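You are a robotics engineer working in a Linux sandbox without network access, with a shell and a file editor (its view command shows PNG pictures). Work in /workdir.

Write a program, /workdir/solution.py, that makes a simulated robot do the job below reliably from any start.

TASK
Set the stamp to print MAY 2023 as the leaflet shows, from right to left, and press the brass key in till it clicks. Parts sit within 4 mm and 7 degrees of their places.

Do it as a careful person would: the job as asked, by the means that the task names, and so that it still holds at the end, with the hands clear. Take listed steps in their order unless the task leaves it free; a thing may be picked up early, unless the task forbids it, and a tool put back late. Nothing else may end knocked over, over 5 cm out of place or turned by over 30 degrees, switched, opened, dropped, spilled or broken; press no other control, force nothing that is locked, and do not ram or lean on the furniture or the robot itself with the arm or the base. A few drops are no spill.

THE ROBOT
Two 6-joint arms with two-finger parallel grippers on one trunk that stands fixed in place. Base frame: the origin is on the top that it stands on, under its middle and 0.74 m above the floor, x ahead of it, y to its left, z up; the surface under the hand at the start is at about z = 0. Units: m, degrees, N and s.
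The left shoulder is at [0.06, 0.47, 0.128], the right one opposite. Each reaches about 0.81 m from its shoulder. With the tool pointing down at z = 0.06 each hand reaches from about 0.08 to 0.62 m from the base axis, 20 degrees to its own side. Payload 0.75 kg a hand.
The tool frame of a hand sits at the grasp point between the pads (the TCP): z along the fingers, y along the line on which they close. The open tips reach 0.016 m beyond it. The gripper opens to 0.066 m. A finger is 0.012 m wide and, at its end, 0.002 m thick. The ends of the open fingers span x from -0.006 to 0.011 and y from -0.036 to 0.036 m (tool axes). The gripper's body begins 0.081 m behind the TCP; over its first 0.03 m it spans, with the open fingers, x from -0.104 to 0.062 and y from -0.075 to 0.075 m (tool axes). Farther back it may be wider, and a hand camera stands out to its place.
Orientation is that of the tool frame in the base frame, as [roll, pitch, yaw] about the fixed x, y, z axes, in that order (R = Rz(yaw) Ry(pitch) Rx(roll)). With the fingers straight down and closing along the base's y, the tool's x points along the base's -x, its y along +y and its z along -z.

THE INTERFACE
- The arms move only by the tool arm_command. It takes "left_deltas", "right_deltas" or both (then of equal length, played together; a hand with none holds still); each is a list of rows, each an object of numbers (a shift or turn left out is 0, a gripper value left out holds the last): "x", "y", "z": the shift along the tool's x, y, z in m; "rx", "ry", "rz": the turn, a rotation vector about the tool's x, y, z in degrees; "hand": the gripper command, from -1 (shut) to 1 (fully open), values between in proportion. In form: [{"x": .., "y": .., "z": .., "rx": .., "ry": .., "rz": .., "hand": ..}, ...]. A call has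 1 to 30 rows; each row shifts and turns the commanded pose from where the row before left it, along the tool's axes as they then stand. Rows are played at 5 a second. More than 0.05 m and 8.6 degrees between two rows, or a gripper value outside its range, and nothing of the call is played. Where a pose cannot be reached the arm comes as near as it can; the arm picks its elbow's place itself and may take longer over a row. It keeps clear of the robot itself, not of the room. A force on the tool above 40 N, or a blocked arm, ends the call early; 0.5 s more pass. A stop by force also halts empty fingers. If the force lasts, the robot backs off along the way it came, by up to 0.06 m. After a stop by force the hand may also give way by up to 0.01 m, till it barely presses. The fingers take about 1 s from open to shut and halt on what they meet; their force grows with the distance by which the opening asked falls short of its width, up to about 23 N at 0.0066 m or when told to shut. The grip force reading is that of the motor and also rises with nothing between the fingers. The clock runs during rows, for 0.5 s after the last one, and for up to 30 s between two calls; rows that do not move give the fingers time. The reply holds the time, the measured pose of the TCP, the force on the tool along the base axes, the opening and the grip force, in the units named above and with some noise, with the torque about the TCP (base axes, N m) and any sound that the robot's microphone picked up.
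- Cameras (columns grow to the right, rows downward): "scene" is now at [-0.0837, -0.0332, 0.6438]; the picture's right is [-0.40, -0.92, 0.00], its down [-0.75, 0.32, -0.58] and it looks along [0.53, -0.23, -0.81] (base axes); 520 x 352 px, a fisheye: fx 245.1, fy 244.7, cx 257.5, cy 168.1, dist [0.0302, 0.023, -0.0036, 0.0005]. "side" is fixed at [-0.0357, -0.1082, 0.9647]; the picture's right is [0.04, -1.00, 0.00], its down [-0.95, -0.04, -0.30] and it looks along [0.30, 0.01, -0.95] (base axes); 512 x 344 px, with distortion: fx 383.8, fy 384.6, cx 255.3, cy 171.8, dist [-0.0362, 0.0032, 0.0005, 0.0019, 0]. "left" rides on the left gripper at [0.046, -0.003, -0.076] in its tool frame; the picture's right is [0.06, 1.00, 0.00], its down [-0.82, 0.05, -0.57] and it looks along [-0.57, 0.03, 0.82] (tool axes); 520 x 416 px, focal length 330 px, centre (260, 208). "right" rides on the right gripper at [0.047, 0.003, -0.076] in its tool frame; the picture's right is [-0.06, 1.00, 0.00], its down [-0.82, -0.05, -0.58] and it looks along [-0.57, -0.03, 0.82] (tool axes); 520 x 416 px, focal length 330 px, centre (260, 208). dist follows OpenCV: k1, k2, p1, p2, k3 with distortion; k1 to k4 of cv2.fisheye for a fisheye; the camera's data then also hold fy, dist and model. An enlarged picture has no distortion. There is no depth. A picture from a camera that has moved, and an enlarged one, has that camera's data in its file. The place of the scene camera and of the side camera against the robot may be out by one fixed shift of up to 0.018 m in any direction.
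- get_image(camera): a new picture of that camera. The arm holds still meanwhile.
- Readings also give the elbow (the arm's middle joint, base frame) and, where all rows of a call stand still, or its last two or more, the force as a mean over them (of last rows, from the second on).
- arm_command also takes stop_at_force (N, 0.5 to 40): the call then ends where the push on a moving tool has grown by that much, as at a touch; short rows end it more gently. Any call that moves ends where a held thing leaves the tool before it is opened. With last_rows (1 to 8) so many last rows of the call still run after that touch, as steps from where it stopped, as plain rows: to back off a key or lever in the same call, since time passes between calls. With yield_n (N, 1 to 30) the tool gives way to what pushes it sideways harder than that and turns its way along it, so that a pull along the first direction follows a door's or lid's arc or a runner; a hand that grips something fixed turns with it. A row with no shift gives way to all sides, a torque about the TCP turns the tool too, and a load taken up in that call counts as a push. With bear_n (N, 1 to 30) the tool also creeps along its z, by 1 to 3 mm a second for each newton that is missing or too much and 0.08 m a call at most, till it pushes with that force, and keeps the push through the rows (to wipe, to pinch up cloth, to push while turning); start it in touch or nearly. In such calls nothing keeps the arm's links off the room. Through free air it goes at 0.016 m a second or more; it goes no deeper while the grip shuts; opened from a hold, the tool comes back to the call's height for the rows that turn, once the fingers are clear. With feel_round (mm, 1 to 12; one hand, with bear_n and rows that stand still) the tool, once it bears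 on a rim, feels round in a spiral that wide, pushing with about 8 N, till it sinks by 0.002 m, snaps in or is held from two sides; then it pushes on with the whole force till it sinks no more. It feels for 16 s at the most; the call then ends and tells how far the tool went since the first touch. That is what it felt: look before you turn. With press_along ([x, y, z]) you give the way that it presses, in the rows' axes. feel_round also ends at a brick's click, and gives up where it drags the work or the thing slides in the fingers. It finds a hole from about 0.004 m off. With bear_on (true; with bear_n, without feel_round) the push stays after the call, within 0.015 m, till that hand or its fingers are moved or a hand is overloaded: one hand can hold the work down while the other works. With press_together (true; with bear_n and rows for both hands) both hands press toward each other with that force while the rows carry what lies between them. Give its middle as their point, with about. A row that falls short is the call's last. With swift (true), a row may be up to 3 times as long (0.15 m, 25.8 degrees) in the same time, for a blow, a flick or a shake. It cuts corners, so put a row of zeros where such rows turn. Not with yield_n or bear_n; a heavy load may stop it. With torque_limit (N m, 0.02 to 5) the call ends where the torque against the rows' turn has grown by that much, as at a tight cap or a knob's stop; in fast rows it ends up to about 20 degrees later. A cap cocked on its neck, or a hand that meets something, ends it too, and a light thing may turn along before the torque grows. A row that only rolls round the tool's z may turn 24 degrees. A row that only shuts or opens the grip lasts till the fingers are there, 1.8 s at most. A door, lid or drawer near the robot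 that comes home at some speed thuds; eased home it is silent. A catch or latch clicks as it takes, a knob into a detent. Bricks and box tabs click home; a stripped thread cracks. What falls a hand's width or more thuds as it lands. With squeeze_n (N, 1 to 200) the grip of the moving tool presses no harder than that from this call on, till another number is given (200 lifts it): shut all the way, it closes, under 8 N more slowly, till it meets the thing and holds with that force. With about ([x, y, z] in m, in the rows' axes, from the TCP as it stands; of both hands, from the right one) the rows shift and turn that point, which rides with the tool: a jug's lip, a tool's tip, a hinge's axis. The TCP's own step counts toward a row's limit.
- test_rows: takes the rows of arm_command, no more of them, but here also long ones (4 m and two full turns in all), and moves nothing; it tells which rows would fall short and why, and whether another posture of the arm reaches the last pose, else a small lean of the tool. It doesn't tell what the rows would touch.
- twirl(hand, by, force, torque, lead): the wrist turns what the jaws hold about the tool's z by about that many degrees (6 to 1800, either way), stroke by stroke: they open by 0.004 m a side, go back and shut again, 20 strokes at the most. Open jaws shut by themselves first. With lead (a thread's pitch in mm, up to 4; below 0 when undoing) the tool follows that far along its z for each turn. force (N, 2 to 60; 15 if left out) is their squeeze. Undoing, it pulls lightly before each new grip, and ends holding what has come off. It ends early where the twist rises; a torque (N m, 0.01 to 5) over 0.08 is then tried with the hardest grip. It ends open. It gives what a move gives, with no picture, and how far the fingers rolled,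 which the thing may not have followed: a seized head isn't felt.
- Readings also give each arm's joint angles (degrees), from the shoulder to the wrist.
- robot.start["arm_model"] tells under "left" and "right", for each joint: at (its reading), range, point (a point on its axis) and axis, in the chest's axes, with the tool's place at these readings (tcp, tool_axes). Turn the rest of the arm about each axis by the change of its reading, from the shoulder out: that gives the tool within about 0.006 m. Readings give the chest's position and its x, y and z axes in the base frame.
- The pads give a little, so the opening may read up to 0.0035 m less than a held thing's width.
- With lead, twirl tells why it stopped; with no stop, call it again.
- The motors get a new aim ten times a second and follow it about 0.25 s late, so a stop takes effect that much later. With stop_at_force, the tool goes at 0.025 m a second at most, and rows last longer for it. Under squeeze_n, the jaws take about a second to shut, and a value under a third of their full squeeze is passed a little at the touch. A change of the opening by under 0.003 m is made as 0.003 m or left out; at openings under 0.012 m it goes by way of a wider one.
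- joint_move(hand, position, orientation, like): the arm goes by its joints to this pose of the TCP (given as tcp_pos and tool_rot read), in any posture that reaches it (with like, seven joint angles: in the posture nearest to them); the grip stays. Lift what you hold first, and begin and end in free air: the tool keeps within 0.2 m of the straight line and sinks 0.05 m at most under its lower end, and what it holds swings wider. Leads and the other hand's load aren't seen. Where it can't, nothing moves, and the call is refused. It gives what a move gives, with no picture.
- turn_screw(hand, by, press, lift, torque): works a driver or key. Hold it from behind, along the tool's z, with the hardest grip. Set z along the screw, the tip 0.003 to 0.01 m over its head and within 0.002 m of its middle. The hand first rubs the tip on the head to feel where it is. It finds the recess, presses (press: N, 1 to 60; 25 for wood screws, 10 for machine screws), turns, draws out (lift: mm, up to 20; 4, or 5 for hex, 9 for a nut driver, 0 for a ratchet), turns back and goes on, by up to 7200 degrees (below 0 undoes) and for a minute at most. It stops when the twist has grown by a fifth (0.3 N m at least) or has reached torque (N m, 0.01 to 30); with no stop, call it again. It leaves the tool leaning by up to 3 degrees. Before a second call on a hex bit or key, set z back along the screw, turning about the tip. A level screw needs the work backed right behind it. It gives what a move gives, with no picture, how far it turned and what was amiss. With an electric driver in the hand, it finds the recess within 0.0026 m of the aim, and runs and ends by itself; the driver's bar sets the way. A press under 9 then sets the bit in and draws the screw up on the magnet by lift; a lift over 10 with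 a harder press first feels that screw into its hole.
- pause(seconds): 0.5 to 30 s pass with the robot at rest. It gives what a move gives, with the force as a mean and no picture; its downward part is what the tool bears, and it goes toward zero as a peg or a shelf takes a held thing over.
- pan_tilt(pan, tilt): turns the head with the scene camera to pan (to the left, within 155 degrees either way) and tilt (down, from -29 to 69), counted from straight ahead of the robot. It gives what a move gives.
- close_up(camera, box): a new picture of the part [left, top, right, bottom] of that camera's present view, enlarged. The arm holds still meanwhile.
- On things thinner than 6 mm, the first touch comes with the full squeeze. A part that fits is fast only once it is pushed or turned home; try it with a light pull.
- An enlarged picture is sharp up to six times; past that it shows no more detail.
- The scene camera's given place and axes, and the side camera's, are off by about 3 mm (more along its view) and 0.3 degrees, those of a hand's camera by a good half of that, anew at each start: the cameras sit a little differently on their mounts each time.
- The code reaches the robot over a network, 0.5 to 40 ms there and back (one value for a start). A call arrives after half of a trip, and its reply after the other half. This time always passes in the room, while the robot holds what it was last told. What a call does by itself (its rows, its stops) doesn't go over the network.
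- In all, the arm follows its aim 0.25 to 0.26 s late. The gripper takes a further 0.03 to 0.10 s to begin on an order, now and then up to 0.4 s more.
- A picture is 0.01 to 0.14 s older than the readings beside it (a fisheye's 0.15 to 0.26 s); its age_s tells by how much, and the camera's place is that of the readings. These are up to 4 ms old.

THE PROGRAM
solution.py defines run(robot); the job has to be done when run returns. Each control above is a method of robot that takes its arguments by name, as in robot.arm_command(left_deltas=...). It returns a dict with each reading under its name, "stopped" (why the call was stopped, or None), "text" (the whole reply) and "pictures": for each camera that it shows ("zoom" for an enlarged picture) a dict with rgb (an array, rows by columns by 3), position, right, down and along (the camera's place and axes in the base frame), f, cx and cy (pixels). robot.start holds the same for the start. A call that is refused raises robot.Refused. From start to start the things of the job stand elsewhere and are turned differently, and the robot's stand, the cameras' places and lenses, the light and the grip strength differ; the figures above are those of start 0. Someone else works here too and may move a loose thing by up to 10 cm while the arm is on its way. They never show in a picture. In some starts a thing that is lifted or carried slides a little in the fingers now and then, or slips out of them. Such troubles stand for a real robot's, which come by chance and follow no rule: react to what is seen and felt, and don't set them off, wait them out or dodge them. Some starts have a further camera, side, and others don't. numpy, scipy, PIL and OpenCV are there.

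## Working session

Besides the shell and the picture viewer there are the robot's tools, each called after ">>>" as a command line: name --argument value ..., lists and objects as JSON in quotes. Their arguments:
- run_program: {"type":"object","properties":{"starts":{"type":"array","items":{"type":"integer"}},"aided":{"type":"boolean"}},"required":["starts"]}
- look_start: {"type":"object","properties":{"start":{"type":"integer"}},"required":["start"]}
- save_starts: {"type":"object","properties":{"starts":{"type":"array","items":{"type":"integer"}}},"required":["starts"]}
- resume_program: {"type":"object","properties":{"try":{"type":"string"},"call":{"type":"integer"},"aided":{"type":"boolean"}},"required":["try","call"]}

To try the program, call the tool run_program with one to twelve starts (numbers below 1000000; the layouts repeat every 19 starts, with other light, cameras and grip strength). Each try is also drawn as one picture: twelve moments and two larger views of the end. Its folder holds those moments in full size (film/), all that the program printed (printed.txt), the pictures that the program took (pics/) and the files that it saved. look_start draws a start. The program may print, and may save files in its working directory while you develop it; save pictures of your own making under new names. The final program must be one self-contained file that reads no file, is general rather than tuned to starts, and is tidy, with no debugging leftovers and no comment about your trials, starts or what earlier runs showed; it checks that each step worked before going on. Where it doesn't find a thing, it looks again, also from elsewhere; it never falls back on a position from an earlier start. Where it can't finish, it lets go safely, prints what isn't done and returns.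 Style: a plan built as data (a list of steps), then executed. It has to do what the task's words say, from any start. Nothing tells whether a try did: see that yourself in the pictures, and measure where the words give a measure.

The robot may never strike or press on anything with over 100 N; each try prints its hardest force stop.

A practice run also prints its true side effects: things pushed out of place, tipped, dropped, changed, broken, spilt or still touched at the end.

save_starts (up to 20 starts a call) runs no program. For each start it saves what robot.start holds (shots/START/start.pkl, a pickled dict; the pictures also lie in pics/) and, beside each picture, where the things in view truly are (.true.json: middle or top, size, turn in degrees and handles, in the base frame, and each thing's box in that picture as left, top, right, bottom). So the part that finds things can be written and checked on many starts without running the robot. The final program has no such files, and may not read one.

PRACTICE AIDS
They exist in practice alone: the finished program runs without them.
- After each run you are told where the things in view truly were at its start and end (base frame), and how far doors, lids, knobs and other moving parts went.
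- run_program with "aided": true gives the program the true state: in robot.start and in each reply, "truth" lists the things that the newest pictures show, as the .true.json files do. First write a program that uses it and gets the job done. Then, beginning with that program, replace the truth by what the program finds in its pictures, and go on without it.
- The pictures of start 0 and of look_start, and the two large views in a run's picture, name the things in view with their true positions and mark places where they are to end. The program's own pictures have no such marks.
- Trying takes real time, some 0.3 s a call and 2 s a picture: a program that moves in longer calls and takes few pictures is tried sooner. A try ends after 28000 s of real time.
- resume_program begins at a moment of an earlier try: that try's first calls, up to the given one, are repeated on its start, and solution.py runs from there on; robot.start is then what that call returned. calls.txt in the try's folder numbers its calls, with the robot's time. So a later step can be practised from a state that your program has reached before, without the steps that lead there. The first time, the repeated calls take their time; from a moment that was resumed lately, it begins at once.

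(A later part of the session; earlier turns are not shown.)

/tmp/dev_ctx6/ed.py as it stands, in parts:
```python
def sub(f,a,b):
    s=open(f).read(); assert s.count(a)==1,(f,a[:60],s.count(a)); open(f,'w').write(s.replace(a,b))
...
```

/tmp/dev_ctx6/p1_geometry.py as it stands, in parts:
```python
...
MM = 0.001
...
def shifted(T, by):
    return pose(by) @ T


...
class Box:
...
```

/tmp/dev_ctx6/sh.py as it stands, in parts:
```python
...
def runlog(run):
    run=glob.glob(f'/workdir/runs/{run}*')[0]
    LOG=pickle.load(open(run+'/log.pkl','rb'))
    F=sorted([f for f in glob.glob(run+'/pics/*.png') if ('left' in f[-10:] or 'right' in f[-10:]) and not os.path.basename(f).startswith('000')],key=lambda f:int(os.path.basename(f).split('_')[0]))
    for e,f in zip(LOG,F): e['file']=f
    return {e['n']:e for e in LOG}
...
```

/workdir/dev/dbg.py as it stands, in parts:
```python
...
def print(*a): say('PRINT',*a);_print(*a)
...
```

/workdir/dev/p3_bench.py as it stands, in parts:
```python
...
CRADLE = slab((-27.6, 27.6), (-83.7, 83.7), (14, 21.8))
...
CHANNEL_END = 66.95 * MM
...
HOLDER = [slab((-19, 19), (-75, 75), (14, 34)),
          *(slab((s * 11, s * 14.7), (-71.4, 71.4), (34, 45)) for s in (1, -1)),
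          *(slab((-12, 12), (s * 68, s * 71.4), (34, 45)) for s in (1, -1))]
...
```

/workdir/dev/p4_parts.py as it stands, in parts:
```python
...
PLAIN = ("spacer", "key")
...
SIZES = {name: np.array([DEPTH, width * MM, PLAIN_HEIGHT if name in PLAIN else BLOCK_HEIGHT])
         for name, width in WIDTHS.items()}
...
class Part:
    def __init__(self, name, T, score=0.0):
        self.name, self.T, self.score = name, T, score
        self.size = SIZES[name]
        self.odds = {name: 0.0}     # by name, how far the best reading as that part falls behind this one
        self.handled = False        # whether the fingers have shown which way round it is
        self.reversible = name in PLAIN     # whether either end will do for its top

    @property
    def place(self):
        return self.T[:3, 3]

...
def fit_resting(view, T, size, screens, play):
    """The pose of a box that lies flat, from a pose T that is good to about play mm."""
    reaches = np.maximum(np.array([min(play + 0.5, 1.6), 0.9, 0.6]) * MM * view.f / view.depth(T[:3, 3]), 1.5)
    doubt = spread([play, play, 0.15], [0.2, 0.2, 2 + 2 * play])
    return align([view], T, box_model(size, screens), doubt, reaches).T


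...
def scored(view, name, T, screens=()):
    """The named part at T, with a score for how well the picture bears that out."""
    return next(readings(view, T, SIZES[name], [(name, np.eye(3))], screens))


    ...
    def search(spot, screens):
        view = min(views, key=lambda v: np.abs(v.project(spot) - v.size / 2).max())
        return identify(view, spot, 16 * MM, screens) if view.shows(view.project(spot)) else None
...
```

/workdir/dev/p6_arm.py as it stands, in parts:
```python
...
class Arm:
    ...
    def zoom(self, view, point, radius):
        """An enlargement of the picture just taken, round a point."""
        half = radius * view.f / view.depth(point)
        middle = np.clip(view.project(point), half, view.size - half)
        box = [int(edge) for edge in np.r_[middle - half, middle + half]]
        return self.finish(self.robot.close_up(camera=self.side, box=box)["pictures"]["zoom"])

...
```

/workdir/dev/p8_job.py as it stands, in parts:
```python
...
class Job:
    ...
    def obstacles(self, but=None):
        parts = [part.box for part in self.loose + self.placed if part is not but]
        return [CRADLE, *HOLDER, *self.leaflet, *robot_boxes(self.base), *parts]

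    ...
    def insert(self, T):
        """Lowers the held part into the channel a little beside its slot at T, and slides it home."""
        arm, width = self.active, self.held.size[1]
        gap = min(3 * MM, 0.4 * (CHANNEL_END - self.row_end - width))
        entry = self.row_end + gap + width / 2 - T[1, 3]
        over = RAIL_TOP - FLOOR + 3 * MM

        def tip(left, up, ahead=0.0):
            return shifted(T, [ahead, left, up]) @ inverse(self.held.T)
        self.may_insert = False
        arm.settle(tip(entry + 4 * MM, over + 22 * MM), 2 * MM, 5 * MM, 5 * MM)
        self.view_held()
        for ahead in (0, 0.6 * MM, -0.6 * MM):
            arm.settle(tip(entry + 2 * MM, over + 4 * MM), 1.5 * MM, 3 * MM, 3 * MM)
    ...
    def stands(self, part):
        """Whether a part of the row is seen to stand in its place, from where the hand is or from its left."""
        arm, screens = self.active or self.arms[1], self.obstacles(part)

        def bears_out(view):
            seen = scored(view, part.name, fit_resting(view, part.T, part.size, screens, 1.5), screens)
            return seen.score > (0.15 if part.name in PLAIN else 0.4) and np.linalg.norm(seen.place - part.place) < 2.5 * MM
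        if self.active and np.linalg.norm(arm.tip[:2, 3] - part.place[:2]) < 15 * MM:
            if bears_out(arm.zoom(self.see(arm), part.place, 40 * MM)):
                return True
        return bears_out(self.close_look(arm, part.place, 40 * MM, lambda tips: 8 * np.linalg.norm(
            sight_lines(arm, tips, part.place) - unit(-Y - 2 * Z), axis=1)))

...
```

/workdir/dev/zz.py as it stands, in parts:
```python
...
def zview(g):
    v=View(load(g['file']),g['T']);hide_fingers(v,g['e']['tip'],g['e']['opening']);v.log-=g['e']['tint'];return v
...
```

```bash
cd /workdir/dev; cat dbg.py; cat build.py; cat sv.py; ls; ls ../runs | tail -30
```

```text
import pickle,time,traceback,resource
np.set_printoptions(precision=1,suppress=True,linewidth=200)
U6=np.array([1000]*3+[57.3]*3);LOG=[];MOVES=[];STATE={'n':0,'t':0,'truth':None,'holder':None};OUT=open('dbg.txt','w')
_print=print;CAP=1200
def say(*a): _print(f"[{STATE['t']:.0f}s #{STATE['n']}]",*a,file=OUT,flush=True)
def print(*a): say('PRINT',*a);_print(*a)
NAMES={'letter m':'M','letter a':'A','letter y':'Y','figure two':'2','figure zero':'0','figure three':'3','letter j':'J','letter n':'N','letter u':'U','figure four':'4','blank spacer':'spacer','locking key':'key'}
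def true_of(name,near):
    c=[(np.array(t['centre'])-STATE['holder'],t) for t in STATE['truth'] or [] if NAMES.get(t['name'].replace(' block',''))==name and STATE['holder'] is not None]
    if not c: return ''
    p,t=min(c,key=lambda x:np.linalg.norm(x[0]-near))
    return f"ERR {(near-p+[0,0,0 if name in PLAIN or t.get('tilt',0)>45 else .0006])*1e3} tilt {t.get('tilt')} yaw {t.get('yaw')}"
class Spy:
    def __init__(s,r): s._r=r
    def __getattr__(s,k):
        f=getattr(s._r,k)
        if k in('start','Refused'): return f
        def g(**kw):
            if STATE['n']>CAP: raise SystemError('call cap')
            r=f(**kw);STATE['n']+=1;STATE['t']=r.get('t',STATE['t'])
            if r.get('truth'):
                STATE['truth']=r['truth']
                for t in r['truth']:
                    if t['name']=='type holder': STATE['holder']=np.array(t['centre'])*[1,1,0]
                    if 'four' in t['name'] and STATE['holder'] is None: STATE['holder']=np.array(t['centre'])*[1,1,0]-[.03,.235,0]
            if r.get('stopped'): say('STOPPED',r['stopped'])
            if k!='test_rows' and 'out of reach' in r['text']: say('SHORT',[l for l in r['text'].split('\n') if 'out of reach' in l][0][-110:])
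            if k=='joint_move' and STATE['n']>2: say('RESYNC')
            if r.get('heard'): say('HEARD',k,r['heard'])
            return r
        return g
def wrap(owner,name,after):
    f=getattr(owner,name) if owner else globals()[name]
    def g(*a,**k):
        n=STATE['n'];r=f(*a,**k);after(r,n,*a,**k);return r
    g.__name__=name
    if owner: setattr(owner,name,g)
    else: globals()[name]=g
def _see(v,n,arm,screens=(),held=None):
    LOG.append(dict(n=STATE['n'],side=arm.side,T=v.T,tip=arm.tip,opening=arm.opening,held=held and (held.name,held.T),score=held and held.score,tint=arm.tint,screens=[(b.T,b.half) for b in screens],truth=STATE['truth'],holder=STATE['holder']))
def _zoom(v,n,arm,view,point,r): LOG[-1].setdefault('zooms',[]).append((v.T,v.f,v.centre,point))
def _loc(f,n,view,cov,screens):
    d=twist_between(view.T,inverse(f.T)@view.T)*U6
    if 0<f.support<.6 or abs(d[:3]).max()>2: say('  locate',round(f.support,2),d)
def _settle(ok,n,arm,goal,*a,**k):
    if STATE['n']-n>5: say('  settle',STATE['n']-n,twist_between(arm.tip,goal)*U6)
def _ins(p,n,job,arm,part,near): say('inspect',arm.side,part.name,'->',p.name,round(p.score,2),'up',p.T[2,:3],p.place*1e3,'moved',(p.place-part.place)*1e3,{k:round(float(v),2) for k,v in p.odds.items() if -.4<v<0},true_of(p.name,p.place))
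def _held(p,n,view,tip,held,screens):
    w=tip@p.T;LOG[-1]['fit']=p.T
    say('  held',p.name,f'{held.score:.2f}>{p.score:.2f}','slid',(twist_between(held.T,p.T)*U6)[[0,1,2,4]],'at',w[:3,3]*1e3,'lean',round(np.arctan2(tip[2,0],-tip[2,2])/DEG),true_of(p.name,w[:3,3]))
def _open(r,n,arm,o):
    if o==0: say('  shut',arm.side,arm.opening,arm.reply[arm.side+'_grasp_force'])
def _follow(r,n,arm,*a): MOVES.append(dict(n=STATE['n'],t=STATE['t'],side=arm.side,aim=arm.aim,joints=arm.joints,tip=arm.tip,cmd=arm.tip_at(arm.aim+SAG),force=arm.force))
wrap(Arm,'see',_see);wrap(Arm,'zoom',_zoom);wrap(None,'locate_bench',_loc);wrap(Arm,'settle',_settle);wrap(Job,'inspect',_ins);wrap(None,'fit_held',_held);wrap(Arm,'open_to',_open);wrap(Arm,'follow',_follow)
wrap(Arm,'bear',lambda r,n,arm,f,goal:say('  bear',twist_between(goal,arm.tip)*U6,'F',arm.force))
wrap(Arm,'lower',lambda r,n,arm,goal:say('  lower',STATE['n']-n,twist_between(goal,arm.tip)*U6,'F',arm.force))
wrap(Arm,'can_visit',lambda ok,n,arm,goal,*a:ok or say('  cannot visit',arm.joints_for(goal)/DEG))
_scored=scored
def scored(view,name,T,screens=()):
    p=_scored(view,name,T,screens)
    import sys
    if sys._getframe(1).f_code.co_name=='bears_out': say('CHECK',name,round(p.score,2),p.place*1e3,true_of(name,p.place))
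    return p
wrap(Job,'withdraw',lambda r,n,job:say('  withdraw',STATE['n']-n))
wrap(Job,'search_tile',lambda r,n,job,*a:say('search_tile',a,' '.join(f'{p.name}({p.place[0]*1e3:.0f},{p.place[1]*1e3:.0f}|{p.score:.2f})' for p in job.loose)))
wrap(None,'part_in_channel',lambda p,n,view,name,*a:say('channel',name,p and (round(p.score,2),p.place*1e3,p.T[2,:3],true_of(name,p.place))))
wrap(Job,'survey',lambda r,n,job,*a:say('survey',' '.join(f'{p.name}{"" if p.upright else "~"}({p.place[0]*1e3:.0f},{p.place[1]*1e3:.0f}|{p.score:.2f})' for p in job.loose)))
wrap(Job,'calibrate',lambda r,n,job,side:say('calibrated',side,job.active.errors[:6]/DEG,job.active.errors[6:12]*U6,twist_between(inverse(job.active.mounts[0])@TIP,job.active.fingers)*U6))
PLAN=[(t,getattr(Job,f.__name__),*a) for t,f,*a in PLAN]
_run=run
def run(robot):
    t=time.time()
    try: _run(Spy(robot))
    finally:
        pickle.dump(LOG,open('log.pkl','wb'));pickle.dump(MOVES,open('moves.pkl','wb'));print('sim',round(STATE['t']),'calls',STATE['n'],'real',round(time.time()-t),'cpu',round(time.process_time()),'MB',resource.getrusage(0).ru_maxrss//1024)
import glob,sys
src=''.join(open(f).read() for f in sorted(glob.glob('/workdir/dev/p[0-9]_*.py')))
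for f in sys.argv[1:]: src+='\n\n'+open('/workdir/dev/'+f).read()
open('/workdir/solution.py','w').write(src)
compile(src,'solution.py','exec')
# replay find_bench + first survey of runs; compare with the layout's truth
from lib import *
import lib,glob,json,fb
from multiprocessing import Pool
def truth(s):
    T={}
    for f in sorted(glob.glob(f'/workdir/shots/{s%19}/pics/*.true.json')):
        d=json.load(open(f))
        for t in (d if isinstance(d,list) else d['things']): T[(t['name'],tuple(t['centre']))]=t
    h=([np.array(t['centre'][:2])-[.03,.235] for t in T.values() if 'four' in t['name']]+[t['centre'][:2] for t in T.values() if 'type holder' in t['name']])[0]
    return [(name_of(t),np.array(t['centre'])-[*h,0],t.get('tilt',0)) for t in T.values() if name_of(t)]
def setup(run):
    j,v=fb.bench(run);j.loose=[];j.placed=[];j.active=None
    base=j.head@inverse(camera_pose(j.lens))
    Job.base=property(lambda s:base)
    return j
def one(run):
    j=setup(run);t=time.time();j.survey();t=time.time()-t
    out=[];left=list(j.loose)
    for n,p,tilt in truth(int(run.split('start')[1])):
        c=[q for q in left if np.linalg.norm(q.place-p)<.012]
        if not c: out.append(f'MISS {n}{"~" if tilt>30 else ""}({p[0]*1e3:.0f},{p[1]*1e3:.0f})');continue
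        q=c[0];left.remove(q)
        if q.name!=n and (tilt<30 or q.odds.get(n,-1)<-.25): out.append(f'{n}{"~" if tilt>30 else ""}as{q.name}({p[0]*1e3:.0f},{p[1]*1e3:.0f}|{q.score:.2f},{q.odds.get(n,-9):.2f})')
    out+=[f'FALSE {q.name}({q.place[0]*1e3:.0f},{q.place[1]*1e3:.0f}|{q.score:.2f})' for q in left]
    return f'{run} L{int(run.split("start")[1])%19} {t:.0f}s '+' '.join(out)
if __name__=='__main__':
    runs=[os.path.basename(r) for a in sys.argv[1:] for r in sorted(glob.glob(f'/workdir/runs/{a}*')) if os.path.exists(r+'/dbg.txt') and 'survey' in open(r+'/dbg.txt').read()]
    with Pool(2) as P:
        for l in P.imap(one,runs): print(l,flush=True)
b1.py
ba.py
ba2.py
build.py
c1.pkl
c1.py
c2.py
c3.py
dbg.py
e.py
e1.py
e2.py
e3.py
e4.py
e5.py
e6.py
e7.py
ed.py
edge0.py
f1.py
fb.py
fr.py
fr2.py
g1.pkl
g1.py
g2.py
h1.py
hr.py
hv.py
kin.py
lay.py
lf.py
lib.py
o1.txt
o2.txt
p0_head.py
p1_geometry.py
p2_view.py
p3_bench.py
p4_parts.py
p5_hand.py
p6_arm.py
p7_plan.py
p8_job.py
r1.py
sh.py
sh2.py
sl.py
sv.py
sv2.py
sz.py
t1.py
t2.py
t3.py
t4.py
util.py
v1.py
v2.py
v3.py
v4.py
v5.pkl
v5.py
v6.py
v7.py
x1.py
x2.py
z0.py
z1.py
zz.py
024_start2
024_start7
024_start9
025_start1
025_start2
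025_start3
025_start6
025_start7
025_start9
026_start2
026_start9
027_start20
027_start22
027_start24
027_start25
027_start28
027_start40
028_start24
029_start23
029_start32
029_start33
029_start35
029_start36
029_start43
030_start45
030_start48
030_start49
030_start52
030_start56
030_start62
```

```bash
cd /workdir/runs; for d in 029_* 030_*; do echo == $d; grep -c . $d/dbg.txt; grep -E "CHECK|PRINT|STOPPED" $d/dbg.txt | cut -c1-170; done | head -150
```

```text
== 029_start23
149
[155s #126] CHECK M 1.37 [0.2 1.2 0.  0.  0.  0.2] ERR [ 0.2 -0.3  0. ] tilt 0 yaw -90.0
[204s #164] CHECK A 1.32 [ 0.  -0.1  0.   0.   0.   0.4] ERR [ 0.  -0.3  0. ] tilt 0 yaw -90.0
[244s #202] CHECK Y 1.36 [ 0.   0.2 -0.  -0.  -0.   0.4] ERR [ 0.   0.2 -0. ] tilt 0 yaw -90.0
[360s #303] CHECK spacer 0.62 [-0.   0.1 -0.  -0.   0.  -0.1] ERR [-0.  -0.2 -0.5] tilt 0 yaw -90.0
[411s #343] CHECK 2 0.71 [ 0.   0.3  0.  -0.   0.   0. ] ERR [ 0.  -1.6  0. ] tilt 0 yaw -90.0
[459s #384] CHECK 0 0.38 [-0.5 -0.1 -0.   0.  -0.  -0. ] ERR [-0.5 -0.1 -0. ] tilt 0 yaw 90.0
[504s #425] CHECK 2 1.1 [ 0.1  0.3 -0.  -0.   0.  -0.1] ERR [ 0.1  0.1 -0. ] tilt 0 yaw -90.0
[605s #507] CHECK 3 1.01 [ 0.1  0.3 -0.  -0.   0.   0.2] ERR [ 0.1  0.2 -0. ] tilt 0 yaw -90.0
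[864s #708] PRINT the key is not where it was; looking again
[962s #789] CHECK key 0.64 [-0.3 -0.   0.   0.  -0.   0.5] ERR [-0.3 -0.1 -0.5] tilt 0 yaw -89.0
[966s #791] PRINT The stamp is set to MAY 2023 and locked.
[966s #791] PRINT sim 966 calls 791 real 1373 cpu 142 MB 393
== 029_start32
117
[144s #99] CHECK M 1.57 [ 0.2  0.4 -0.  -0.2  0.   0.1] ERR [ 0.2 -0.1 -0. ] tilt 0 yaw -90.0
[190s #138] CHECK A 1.15 [ 0.1  0.6  0.  -0.  -0.  -0.1] ERR [0.1 0.4 0. ] tilt 0 yaw -90.0
[240s #180] CHECK Y 1.37 [-0.2  0.2 -0.  -0.2  0.   0.1] ERR [-0.2  0.2 -0. ] tilt 0 yaw -90.0
[372s #281] CHECK spacer 0.56 [-0.   0.  -0.  -0.1 -0.  -0.1] ERR [-0.  -0.2 -0.5] tilt 0 yaw 90.0
[412s #319] CHECK 2 1.06 [-0.1 -0.9  0.  -0.   0.   0.1] ERR [-0.1 -0.8  0. ] tilt 0 yaw -90.0
[535s #421] CHECK 0 1.08 [-0.2  0.2  0.1  0.1  0.  -0.1] ERR [-0.2  0.2  0.1] tilt 0 yaw -90.0
[581s #461] CHECK 2 1.01 [-0.1  1.1  0.   0.1 -0.   0.4] ERR [-0.1 -0.1  0. ] tilt 0 yaw -90.0
[628s #499] CHECK 3 0.97 [ 0.4  0.3  0.   0.1 -0.  -0.7] ERR [ 0.4 -0.8  0. ] tilt 0 yaw -91.0
[646s #510] PRINT the key is not where it was; looking again
[805s #627] CHECK key 0.54 [ 0.2  0.4  0.   0.   0.  -0.3] ERR [ 0.2  0.3 -0.5] tilt 0 yaw -90.0
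[810s #629] PRINT The stamp is set to MAY 2023 and locked.
[810s #629] PRINT sim 810 calls 629 real 1155 cpu 127 MB 393
== 029_start33
63
[139s #95] CHECK M 1.58 [ 0.2  0.2  0.  -0.1 -0.   0. ] ERR [ 0.2 -0.3  0. ] tilt 0 yaw -90.0
[262s #196] CHECK A 1.04 [-0.2  0.3  0.  -0.   0.  -0.1] ERR [-0.2  0.1  0. ] tilt 0 yaw -90.0
[420s #313] CHECK Y 1.4 [-0.3 -0.  -0.  -0.1  0.   0.4] ERR [-0.3 -0.1 -0. ] tilt 0 yaw -90.0
[466s #348] PRINT the spacer is not where it was; looking again
[471s #383] PRINT Stopped: no spacer is to be seen. Not done: set the spacer, set the 2, set the 0, set the 2, set the 3, set the key, press the key in, take the hands aw
[471s #383] PRINT sim 471 calls 383 real 834 cpu 146 MB 390
== 029_start35
173
[142s #98] CHECK M 1.54 [-0.2  0.4 -0.  -0.1  0.   0.5] ERR [-0.2 -0.1 -0. ] tilt 0 yaw -90.0
[190s #136] CHECK A 1.3 [-0.3  0.  -0.  -0.   0.   0.2] ERR [-0.3 -0.1 -0. ] tilt 0 yaw -90.0
[206s #147] PRINT the Y is not where it was; looking again
[268s #194] CHECK Y 1.12 [ 0.  -0.  -0.  -0.  -0.  -0.2] ERR [ 0.  -0.1 -0. ] tilt 0 yaw -90.0
[479s #358] CHECK spacer 0.65 [ 0.2  0.3 -0.  -0.1  0.   0.1] ERR [ 0.2  0.  -0.5] tilt 180 yaw -90.0
[526s #398] CHECK 2 1.1 [-0.1  0.6  0.  -0.1  0.   0.5] ERR [-0.1  0.7  0. ] tilt 0 yaw -90.0
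[577s #441] CHECK 0 1.0 [ 0.4  0.1  0.  -0.  -0.   0.7] ERR [-0.6  0.1  0. ] tilt 0 yaw 90.0
[710s #542] CHECK 2 0.99 [ 0.3  0.9  0.   0.1 -0.   0.8] ERR [-0.7  0.7  0. ] tilt 0 yaw -90.0
[847s #646] CHECK 3 0.88 [ 0.2  0.8  0.   0.1 -0.   0.1] ERR [-0.8  0.7  0. ] tilt 0 yaw -90.0
[937s #717] CHECK key 0.57 [-0.1  0.4 -0.   0.   0.   0. ] ERR [-0.1  0.4 -0.5] tilt 180 yaw -90.0
[960s #738] CHECK key 0.54 [-0.2  0.5 -0.   0.  -0.  -0.1] ERR [-0.2  0.5 -0.5] tilt 180 yaw -90.0
[979s #756] CHECK key 0.55 [ 0.2  0.3 -0.   0.  -0.  -0.4] ERR [ 0.2  0.2 -0.5] tilt 180 yaw -90.0
[979s #756] PRINT The key does not click; turning it over
[1140s #883] CHECK key 0.56 [-0.3  0.2 -0.   0.   0.  -0.2] ERR [-0.3  0.2 -1.5] tilt 0 yaw 90.0
[1153s #896] CHECK key 0.57 [ 0.1  0.7 -0.   0.  -0.  -0.1] ERR [ 0.1  0.6 -0.5] tilt 0 yaw 90.0
[1158s #898] PRINT The stamp is set to MAY 2023 and locked.
[1158s #898] PRINT sim 1158 calls 898 real 1732 cpu 170 MB 396
== 029_start36
177
[145s #101] CHECK M 1.32 [ 0.2  0.8  0.  -0.1 -0.  -0.1] ERR [-0.8  1.3  0. ] tilt 0 yaw -90.0
[276s #205] CHECK A 1.34 [-0.3  0.1 -0.  -0.1  0.1 -0. ] ERR [-0.3 -0.1 -0. ] tilt 0 yaw -90.0
[413s #315] CHECK Y 1.39 [-0.   0.4 -0.  -0.1  0.   0.3] ERR [-0.   0.4 -0. ] tilt 0 yaw -90.0
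[473s #361] CHECK spacer 0.56 [-0.2 -0.3  0.  -0.1  0.   0. ] ERR [-0.2  0.5 -0.5] tilt 0 yaw 90.0
[513s #401] CHECK 2 1.1 [ 0.4 -0.2  0.  -0.1 -0.  -0.1] ERR [-0.6 -0.1  0. ] tilt 0 yaw -90.0
[638s #505] CHECK 0 1.05 [ 0.1  0.3  0.  -0.  -0.   0.2] ERR [0.1 0.2 0. ] tilt 0 yaw -90.0
[789s #616] CHECK 2 1.12 [-0.2  0.5  0.  -0.   0.   0.1] ERR [-0.2  0.3  0. ] tilt 0 yaw -90.0
[842s #655] CHECK 3 1.01 [-0.1  0.8  0.   0.1  0.   0.4] ERR [-0.1 -0.3  0. ] tilt 0 yaw -89.0
[979s #761] CHECK key 0.55 [-0.2  0.6  0.   0.   0.  -0.6] ERR [-0.2  0.6 -0.5] tilt 180 yaw 90.0
[999s #780] CHECK key 0.49 [-0.1  0.3 -0.   0.   0.  -0.8] ERR [-0.1  0.2 -0.5] tilt 180 yaw 90.0
[1020s #799] CHECK key 0.5 [-0.4  0.5 -0.   0.  -0.  -0.3] ERR [-0.4  0.5 -0.5] tilt 180 yaw 90.0
[1020s #799] PRINT The key does not click; turning it over
[1177s #929] CHECK key 0.6 [ 0.1  0.4 -0.   0.   0.   0. ] ERR [ 0.1  0.4 -0.5] tilt 0 yaw 90.0
[1182s #931] PRINT The stamp is set to MAY 2023 and locked.
[1182s #931] PRINT sim 1182 calls 931 real 1638 cpu 153 MB 396
== 029_start43
296
[223s #161] CHECK M 1.54 [-0.1  0.1 -0.  -0.1  0.   0.1] ERR [-0.1 -0.4 -0. ] tilt 0 yaw -90.0
[267s #198] CHECK A 1.15 [ 0.   0.2  0.  -0.   0.  -0.3] ERR [0. 0. 0.] tilt 0 yaw -90.0
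[325s #240] CHECK Y 1.35 [ 0.   0.5  0.  -0.1  0.   0.2] ERR [0.  0.5 0. ] tilt 0 yaw -90.0
[412s #314] CHECK spacer 0.57 [-0.  -0.  -0.  -0.1  0.  -0.1] ERR [-0.  -0.3 -0.5] tilt 0 yaw -90.0
[453s #355] CHECK 2 1.1 [ 0.5  0.3  0.   0.  -0.   0. ] ERR [-0.5  0.4  0. ] tilt 0 yaw -90.0
[510s #400] CHECK 0 1.09 [0.1 1.  0.  0.1 0.  0.1] ERR [0.1 0.9 0. ] tilt 0 yaw -90.0
[570s #447] CHECK 2 1.23 [-0.1  1.  -0.  -0.1  0.   0.1] ERR [-0.1 -0.2 -0. ] tilt 0 yaw -90.0
[611s #484] CHECK 3 0.97 [-0.2  0.3  0.   0.   0.   0.2] ERR [-0.2  0.2  0. ] tilt 0 yaw -90.0
[1248s #955] STOPPED stopped in row 7 (right hand): the held thing left the tool; the commanded pose is now the measured one
[1250s #957] PRINT the right arm was stopped: stopped in row 7 (right hand): the held thing left the tool; the commanded pose is now the measured one; looking again
[1963s #1501] PRINT sim 1963 calls 1501 real 3174 cpu 333 MB 397
== 030_start45
113
[131s #103] CHECK M 1.47 [  0.  -56.5  46.4] ERR [ 0.  -0.5  0. ] tilt 0 yaw -90.0
[174s #143] CHECK A 1.03 [ -0.2 -36.9  46.4] ERR [-0.2  0.1  0. ] tilt 0 yaw -90.0
[210s #180] CHECK Y 1.44 [  0.  -19.7  46.4] ERR [ 0.   0.3 -0. ] tilt 0 yaw -90.0
[258s #218] CHECK spacer 0.52 [ 0.4 -6.6 44.5] ERR [-0.6  0.4 -0.5] tilt 0 yaw 90.0
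[298s #254] CHECK 2 0.58 [ 0.1  4.5 46.4] ERR [ 0.1 -0.5  0. ] tilt 0 yaw -90.0
[430s #362] CHECK 0 0.9 [ 0.1 18.5 46.4] ERR [-0.9  0.5 -0. ] tilt 0 yaw 90.0
[556s #468] CHECK 2 0.97 [ 0.2 32.2 46.4] ERR [-0.8  0.2  0. ] tilt 0 yaw -90.0
[598s #509] CHECK 3 0.71 [ 0.1 45.3 46.4] ERR [-0.9 -0.7  0. ] tilt 0 yaw -90.0
[703s #587] CHECK key 0.48 [ 0.3 59.5 44.5] ERR [ 0.3  0.5 -1.5] tilt 0 yaw 90.0
[720s #601] PRINT The stamp is set to MAY 2023 and locked.
[720s #601] PRINT sim 720 calls 601 real 1180 cpu 77 MB 392
== 030_start48
156
[138s #97] CHECK M 1.59 [ -0.4 -56.5  46.4] ERR [ 0.6  0.5 -0. ] tilt 0 yaw -90.0
[177s #135] CHECK A 1.05 [ -0.3 -36.8  46.4] ERR [-0.3  0.2  0. ] tilt 0 yaw -90.0
[216s #173] CHECK Y 1.4 [ -0.5 -19.9  46.4] ERR [ 0.5  0.1 -0. ] tilt 0 yaw -90.0
[244s #196] STOPPED stopped in row 2 (left hand): the held thing left the tool; the commanded pose is now the measured one
[246s #198] PRINT the left arm was stopped: stopped in row 2 (left hand): the held thing left the tool; the commanded pose is now the measured one; looking again
[290s #217] PRINT the spacer is not where it was; looking again
[328s #235] PRINT the spacer is not where it was; looking again
[402s #290] CHECK spacer 0.54 [ 0.3 -6.4 44.5] ERR [ 0.3  0.6 -0.5] tilt 0 yaw 90.0
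[451s #329] CHECK 2 1.01 [-0.1  4.2 46.4] ERR [-0.1  0.2 -0. ] tilt 0 yaw -90.0
[496s #367] CHECK 0 0.89 [ 0.4 17.5 46.4] ERR [ 0.4 -0.5  0. ] tilt 0 yaw -91.0
[634s #476] CHECK 2 1.02 [ 0.4 32.4 46.4] ERR [-0.6  0.4  0. ] tilt 0 yaw -90.0
[681s #514] CHECK 3 1.1 [-0.4 45.  46.4] ERR [-0.4  0.  -0. ] tilt 0 yaw -90.0
[807s #614] CHECK key 0.48 [ 0.1 60.1 44.5] ERR [ 0.1  0.1 -0.5] tilt 180 yaw 90.0
[849s #650] PRINT The key does not click; turning it over
[887s #684] CHECK 3 0.77 [-0.1 45.7 46.4] ERR [-0.1  0.7  0. ] tilt 0 yaw -90.0
[1005s #781] PRINT The stamp is set to MAY 2023 and locked.
[1005s #781] PRINT sim 1005 calls 781 real 1600 cpu 200 MB 396
== 030_start49
117
[134s #103] CHECK M 1.56 [ -0.  -55.8  46.4] ERR [-0.   0.2  0. ] tilt 0 yaw -90.0
[177s #143] CHECK A 1.09 [ -0.1 -37.   46.4] ERR [-0.1 -0.   0. ] tilt 0 yaw -90.0
[217s #181] CHECK Y 1.34 [ -0.2 -19.9  46.4] ERR [-0.2  0.1 -0. ] tilt 0 yaw -90.0
[270s #223] CHECK spacer -0.58 [ 0.2 -6.9 44.5] ERR [-0.8 -1.9 -0.5] tilt 0 yaw -90.0
[274s #228] CHECK spacer -0.61 [ 0.3 -7.2 44.5] ERR [-0.7 -2.2 -0.5] tilt 0 yaw -90.0
[274s #228] PRINT The spacer does not stand in its place; setting it again
[328s #272] CHECK spacer 0.64 [ 0.  -6.8 44.5] ERR [ 0.   0.2 -0.5] tilt 0 yaw -90.0
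[371s #315] CHECK 2 1.12 [-0.2  4.1 46.4] ERR [-0.2  0.1  0. ] tilt 0 yaw -90.0
[421s #355] CHECK 0 1.11 [-0.3 18.2 46.5] ERR [-0.3  0.2  0.1] tilt 0 yaw -90.0
[440s #367] PRINT the 2 is not where it was; looking again
[593s #481] CHECK 2 1.11 [-0.1 32.1 46.4] ERR [-0.1  0.1 -0. ] tilt 0 yaw -90.0
[643s #522] CHECK 3 1.1 [-0.2 45.7 46.4] ERR [-0.2  0.7 -0. ] tilt 0 yaw -89.0
[779s #620] PRINT The stamp is set to MAY 2023 and locked.
[779s #620] PRINT sim 779 calls 620 real 1309 cpu 99 MB 390
== 030_start52
198
[131s #100] CHECK M 1.56 [  0.4 -56.   46.4] ERR [ 0.4 -0.  -0. ] tilt 0 yaw -90.0
[249s #201] CHECK A 1.08 [  0.2 -37.   46.4] ERR [-0.8  0.  -0. ] tilt 0 yaw -90.0
[437s #341] CHECK Y 1.41 [  0.  -19.6  46.4] ERR [0.  0.4 0. ] tilt 0 yaw -90.0
[481s #378] CHECK spacer 0.56 [ 0.5 -7.5 44.5] ERR [-0.5  0.5 -0.5] tilt 0 yaw -90.0
[565s #446] CHECK 2 1.12 [ 0.1  4.8 46.4] ERR [ 0.1 -0.2  0. ] tilt 0 yaw -90.0
[699s #556] CHECK 0 1.12 [ 0.5 18.  46.4] ERR [-0.5  0.   0. ] tilt 0 yaw 90.0
[782s #627] CHECK 2 0.99 [-0.1 32.  46.4] ERR [-0.1 -1.   0. ] tilt 0 yaw -90.0
[809s #640] PRINT the 3 is not where it was; looking again
[1000s #779] CHECK 3 1.12 [-0.  45.5 46.4] ERR [-0.   0.5 -0. ] tilt 0 yaw -90.0
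[1121s #873] CHECK key 0.52 [ 0.6 60.3 44.5] ERR [-0.4  0.3 -0.5] tilt 180 yaw 90.0
[1164s #909] PRINT The key does not click; turning it over
[1208s #944] CHECK 3 0.96 [-0.3 45.6 46.4] ERR [-0.3  0.6  0. ] tilt 0 yaw -90.0
[1339s #1043] PRINT The stamp is set to MAY 2023 and locked.
[1339s #1043] PRINT sim 1339 calls 1043 real 1847 cpu 155 MB 399
== 030_start56
```

```bash
cd /workdir/dev; cat ed.py; rm -rf /tmp/dev_ctx7; mkdir /tmp/dev_ctx7; cp p*.py /tmp/dev_ctx7/; cat > /tmp/e.py <<'EOF'
import sys; sys.path.insert(0,'/workdir/dev')
from ed import *
sub('p4_parts.py','''        self.reversible = name in PLAIN     # whether either end will do for its top
''','''        self.reversible = name in PLAIN     # whether either end will do for its top
        self.short = 0.0        # in the row, how far it was seen to stand short of its place
''')
sub('p8_job.py','''        gap = min(3 * MM, 0.4 * (CHANNEL_END - self.row_end - width))
        entry = self.row_end + gap + width / 2 - T[1, 3]
''','''        end = self.row_end + sum(part.short for part in self.placed[-1:])
        gap = min(3 * MM, 0.4 * (CHANNEL_END - end - width))
        entry = end + gap + width / 2 - T[1, 3]
''')
sub('p8_job.py','''        """Whether a part of the row is seen to stand in its place, from where the hand is or from its left."""
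        arm, screens = self.active or self.arms[1], self.obstacles(part)

        def bears_out(view):
            seen = scored(view, part.name, fit_resting(view, part.T, part.size, screens, 1.5), screens)
            return seen.score > (0.15 if part.name in PLAIN else 0.4) and np.linalg.norm(seen.place - part.place) < 2.5 * MM
''','''        """Whether the last part of the row is seen to stand in its place, or so near that the next one will push it home."""
        arm, screens = self.active or self.arms[1], self.obstacles(part)
        play = np.clip(CHANNEL_END - self.row_end - SIZES["key"][1], 1.7 * MM, 3.5 * MM)

        def bears_out(view):
            fits = (fit_resting(view, shifted(part.T, short * MM * Y), part.size, screens, 1.5) for short in (0, 1.5, 3))
            seen = max((scored(view, part.name, T, screens) for T in fits), key=lambda seen: seen.score)
            part.short = max(seen.place[1] - part.place[1], 0)
            return seen.score > (0.15 if part.name in PLAIN else 0.4) and np.linalg.norm(seen.place - part.place) < play
''')
EOF
python3 /tmp/e.py; python3 build.py dbg.py; cat lib.py; cat zz.py
```

```text
def sub(f,a,b):
    s=open(f).read(); assert s.count(a)==1,(f,a[:60],s.count(a)); open(f,'w').write(s.replace(a,b))
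def swap(f,start,end,new):
    """replace from start marker up to (not including) end marker"""
    s=open(f).read(); assert s.count(start)==1,(f,start,s.count(start)); i=s.index(start); j=s.index(end,i+1) if end else len(s)
    open(f,'w').write(s[:i]+new+s[j:])
import glob as _g,pickle,os,sys,time
from util import load,data,mont,bgr
for _f in sorted(_g.glob('/workdir/dev/p[0-9]_*.py')): exec(compile(open(_f).read(),_f,'exec'))
np.set_printoptions(precision=2,suppress=True,linewidth=170)
U6=np.array([1000]*3+[57.3]*3)
RUNS=['010_start14','010_start17','010_start2','013_start0','013_start7','013_start9']
def holder_of(d): return np.r_[np.array([t for t in d['truth'] if 'four' in t['name']][0]['centre'])[:2]-[0.03,0.235],0]
def tiles_of(d):
    V=[View(e['pic']) for e in d['D'] if e['tag']=='tile'];T=pose(holder_of(d))
    f=align(V,T,bench_model(),spread(15,1),[40,20,10,5,3,2]);f=align(V,f.T,bench_model(rails=True),spread(15,1),[2,2])
    for v in V: v.T=inverse(f.T)@v.T
    return V,f
def dots(im,P,col=(0,255,0),s=1,r=14):
    for p in np.reshape(P,(-1,2)):
        if abs(p).max()<5000: cv2.circle(im,tuple(np.round(((p+.5)*s-.5)*16).astype(int)),r,col,-1,cv2.LINE_AA,4)
    return im
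def pic(v,s=1): return cv2.resize(v.rgb[:,:,::-1],None,fx=s,fy=s,interpolation=cv2.INTER_CUBIC).copy()
NAMES={'letter m':'M','letter a':'A','letter y':'Y','figure two':'2','figure zero':'0','figure three':'3','letter j':'J','letter n':'N','letter u':'U','figure four':'4','blank spacer':'spacer','locking key':'key'}
def name_of(t):
    for k,v in NAMES.items():
        if t['name'].startswith(k): return v
def draw_box(im,v,T,size,col=(0,255,0),s=1,r=10): return dots(im,v.trace(T,*box_model(np.array(size))(v,T))[2],col,s,r)
def crop(v,point,boxes,n=200,mm=32):
    c=v.project(point);s=n/2/(mm*MM*v.f/v.depth(point));M=np.c_[np.eye(2)*s,n/2-c*s]
    im=cv2.warpAffine(v.rgb[:,:,::-1].copy(),M,(n,n),flags=cv2.INTER_CUBIC)
    for T,size,col in boxes: dots(im,v.trace(T,*box_model(np.array(size))(v,T))[2]*s+M[:,2],col,r=9)
    return im
def text(im,t,y=12): cv2.putText(im,t,(2,y),0,.42,(0,0,0),3);cv2.putText(im,t,(2,y),0,.42,(255,255,255),1);return im
# gather inspect zooms with truth
from sh import *
import re
def gather(names,runs=('027','028','029','03')):
  out=[]
  for d in [r for a in runs for r in sorted(glob.glob(f'/workdir/runs/{a}*'))]:
    if not os.path.exists(d+'/log.pkl'): continue
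    L=runlog(os.path.basename(d));Z_={int(os.path.basename(f).split('_')[0]):f for f in glob.glob(d+'/pics/*zoom.png')}
    for l in open(d+'/dbg.txt'):
        m=re.search(r'#(\d+)\] inspect \w+ \w+ -> (\w+) (\S+) up \[(.*?)\] \[(.*?)\].* tilt (\d+) yaw (\S+)',l)
        if not m or m[2] not in names: continue
        e=L.get(int(m[1])-1)
        if not e or 'file' not in e: continue
        n=int(os.path.basename(e['file']).split('_')[0])+1
        if n not in Z_: continue
        T,f,c,pt=e['zooms'][0]
        out.append(dict(run=os.path.basename(d),n=int(m[1]),name=m[2],file=Z_[n],T=T,e=e,place=np.array(m[5].split(),float)*MM,tilt=int(m[6]),yaw=float(m[7])))
  return out
def zview(g):
    v=View(load(g['file']),g['T']);hide_fingers(v,g['e']['tip'],g['e']['opening']);v.log-=g['e']['tint'];return v
if __name__=='__main__':
    G=gather(('key','spacer'));ims=[]
    for name in('key','spacer'):
        for t in(0,180):
            S=[g for g in G if g['name']==name and abs(g['tilt']-t)<10];print(name,t,len(S))
            ims+=[text(crop(zview(g),g['place'],[],260,19),f"{name} {t} {g['run'][-7:]}") for g in (S*6)[::max(1,len(S)//6)][:6]]
    grid_out(ims,6)
```

```bash
cd /workdir/dev; cat sh.py | head -40; cat > st.py <<'EOF'
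# replay the row checks
from zz import *
for d in sorted(glob.glob('/workdir/runs/029*')+glob.glob('/workdir/runs/030*')):
    L=runlog(os.path.basename(d));Z_={int(os.path.basename(f).split('_')[0]):f for f in glob.glob(d+'/pics/*zoom.png')}
    out=[];k=0
    for l in open(d+'/dbg.txt'):
        m=re.search(r'#(\d+)\] CHECK (\w+) (\S+) \[(.*?)\] ERR \[(.*?)\]',l)
        if not m: continue
        e=L.get(int(m[1])-1)
        if not e or 'file' not in e or 'zooms' not in e: continue
        n=int(os.path.basename(e['file']).split('_')[0])+1
        if n not in Z_: continue
        T,f,c,pt=e['zooms'][0];name=m[2]
        v=zview(dict(file=Z_[n],T=T,e=e))
        scr=[CRADLE,*HOLDER]+[Box(T_,2*h) for T_,h in e['screens'] if np.linalg.norm(T_[:3,3]-pt)>.003]
        own=[T_ for T_,h in e['screens'] if np.linalg.norm(T_[:3,3]-pt)<.003]
        if not own: continue
        P=own[0];size=SIZES[name]
        a=np.array(m[4].split(),float);err=np.array(m[5].split(),float)
        off=a[1] if len(a)==6 else a[1]-pt[1]*1e3
        S=[scored(v,name,fit_resting(v,shifted(P,s*MM*Y),size,scr,1.5),scr) for s in(0,1.5,3)]
        b=max(S,key=lambda s:s.score)
        out.append(f"{name}:{b.score:.2f} {(b.place-pt)[1]*1e3:.1f}/{off-err[1]:.1f}"+(f'(was {float(m[3]):.2f} {off:.1f})' if abs(b.score-float(m[3]))>.1 else ''))
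    print(os.path.basename(d),' '.join(out))
EOF
python3 st.py
```

```text
# usage: sh.py run n1 n2 ... : montage of the hand pictures with the held fit drawn
from lib import *
import glob
def runlog(run):
    run=glob.glob(f'/workdir/runs/{run}*')[0]
    LOG=pickle.load(open(run+'/log.pkl','rb'))
    F=sorted([f for f in glob.glob(run+'/pics/*.png') if ('left' in f[-10:] or 'right' in f[-10:]) and not os.path.basename(f).startswith('000')],key=lambda f:int(os.path.basename(f).split('_')[0]))
    for e,f in zip(LOG,F): e['file']=f
    return {e['n']:e for e in LOG}
def view_of(e):
    v=View(load(e['file']),e['T']); hide_fingers(v,e['tip'],e['opening'])
    if e['tint'] is not None: v.log-=e['tint']
    return v
def grid_out(ims,c,out='/tmp/m.png'):
    while len(ims)%c: ims.append(ims[0]*0)
    cv2.imwrite(out,np.vstack([np.hstack(ims[i:i+c]) for i in range(0,len(ims),c)]))
if __name__=='__main__':
    L=runlog(sys.argv[1]);ims=[]
    for a in sys.argv[2:]:
        e=L[min(L,key=lambda n:abs(n-int(a)))]; v=view_of(e); im=pic(v,1)
        if e.get('fit') is not None and not os.environ.get('RAW'): draw_box(im,v,e['tip']@e['fit'],SIZES[e['held'][0]],r=8)
        if not os.environ.get('FULL'): im=cv2.resize(im[60:340,110:410],None,fx=1.4,fy=1.4,interpolation=cv2.INTER_CUBIC)
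        ims.append(text(im,str(e['n'])))
    grid_out(ims,int(os.environ.get('C',3)))
029_start23 M:1.37 1.2/1.5 A:1.32 -0.1/0.2 Y:1.38 0.2/0.0 spacer:0.62 0.1/0.3 2:0.95 1.6/1.9(was 0.71 0.3) 0:0.41 1.1/0.0 2:1.10 0.3/0.2 3:1.01 0.3/0.1 key:0.64 -0.0/0.1
029_start32 M:1.57 0.5/0.5 A:1.15 0.6/0.2 Y:1.37 0.2/0.0 spacer:0.56 0.0/0.2 2:1.06 -0.9/-0.1 0:1.08 0.2/0.0 2:1.08 1.6/1.2 3:1.05 1.0/1.1 key:0.55 0.4/0.1
029_start33 M:1.58 0.2/0.5 A:1.04 0.3/0.2 Y:1.40 -0.0/0.1
029_start35 M:1.55 0.4/0.5 A:1.30 0.0/0.1 Y:1.12 -0.0/0.1 spacer:0.65 0.3/0.3 2:1.10 0.6/-0.1 0:1.00 0.1/0.0 2:1.00 1.5/0.2 3:0.96 1.3/0.1 key:0.57 0.5/0.0 key:0.54 0.5/0.0 key:0.55 0.3/0.1 key:0.56 0.2/0.0 key:0.57 0.7/0.1
029_start36 M:1.32 0.8/-0.5 A:1.34 0.1/0.2 Y:1.39 0.4/0.0 spacer:0.56 -0.3/-0.8 2:1.10 -0.2/-0.1 0:1.05 0.3/0.1 2:1.12 0.5/0.2 3:1.08 1.3/1.1 key:0.55 0.6/0.0 key:0.49 0.3/0.1 key:0.51 0.6/0.0 key:0.60 0.5/0.0
029_start43 M:1.54 0.1/0.5 A:1.16 0.2/0.2 Y:1.35 0.5/0.0 spacer:0.57 -0.0/0.3 2:1.10 0.3/-0.1 0:1.09 1.0/0.1 2:1.23 1.0/1.2 3:1.09 1.0/0.1(was 0.97 0.3)
030_start45 M:1.48 -0.0/0.5 A:1.03 0.2/0.2 Y:1.44 0.4/0.1 spacer:0.52 0.6/0.3 2:1.01 1.7/0.9(was 0.58 0.4) 0:1.15 1.2/0.1(was 0.90 0.6) 2:1.03 1.0/0.2 3:1.02 1.6/1.1(was 0.71 0.4) key:0.48 -0.4/-1.0
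030_start48 M:1.59 -0.0/-0.5 A:1.05 0.3/0.2 Y:1.41 0.1/0.1 spacer:0.54 0.8/0.3 2:1.01 0.1/-0.1 0:0.97 0.6/0.1 2:1.02 0.6/0.2 3:1.10 0.1/0.1 key:0.60 0.7/0.0(was 0.48 0.1) 3:0.85 1.4/0.1
030_start49 M:1.56 0.7/0.5 A:1.09 0.1/0.2 Y:1.34 0.2/0.1 spacer:0.40 2.7/2.3(was -0.58 0.4) spacer:0.39 2.6/2.3(was -0.61 0.1) spacer:0.64 0.5/0.3 2:1.12 -0.0/-0.1 0:1.11 0.3/0.1 2:1.11 0.3/0.2 3:1.10 0.8/0.1
030_start52 M:1.56 0.5/0.5 A:1.08 0.2/0.2 Y:1.41 0.5/0.1 spacer:0.56 -0.3/-0.7 2:1.12 0.7/0.9 0:1.12 0.1/0.1 2:1.20 1.0/1.2(was 0.99 0.2) 3:1.12 0.6/0.1 key:0.52 0.4/0.0 3:0.96 0.7/0.1
030_start56 M:1.38 -0.1/-0.5 A:1.15 -0.2/0.2 Y:1.40 0.5/0.1 spacer:0.54 -0.1/-0.7 2:1.07 0.7/-0.1 0:1.16 0.5/0.1 2:1.04 0.4/0.2 3:1.02 0.5/0.1 key:0.47 1.9/0.0(was 0.14 0.4) key:0.61 0.8/0.0 3:0.87 1.5/0.1
030_start62 M:1.57 -0.0/0.5 A:1.13 0.3/0.2 Y:1.43 0.0/0.1 spacer:0.55 -0.5/0.3 2:1.08 0.1/-0.1 0:1.14 0.3/0.1 2:1.17 0.3/0.2 3:1.09 0.4/0.1 key:0.61 0.6/0.0 3:1.01 1.2/0.1(was 0.89 0.3)
```

```bash
cd /workdir/dev; time python3 sv.py 027 029 030
```

```text
027_start20 L1 26s 
027_start22 L3 42s 
027_start24 L5 24s FALSE U(-30,235|1.18) FALSE 4(30,236|0.85)
027_start25 L6 42s 
027_start28 L9 25s MISS 2(23,-220) FALSE 2(95,-214|1.08)
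027_start40 L2 20s 
029_start23 L4 24s 
029_start32 L13 24s FALSE 2(-140,401|0.16)
029_start33 L14 27s 
029_start35 L16 28s 
029_start36 L17 19s FALSE U(-31,235|1.17)
029_start43 L5 27s FALSE U(-30,235|1.19) FALSE 4(30,236|0.90)
030_start45 L7 24s FALSE spacer(-74,-255|0.15)
030_start48 L10 41s 
030_start49 L11 18s 
030_start52 L14 19s 
030_start56 L18 23s 
030_start62 L5 23s FALSE 4(30,236|0.85) FALSE U(-30,235|1.10)
real	4m16.539s
user	8m23.654s
sys	0m2.047s
```

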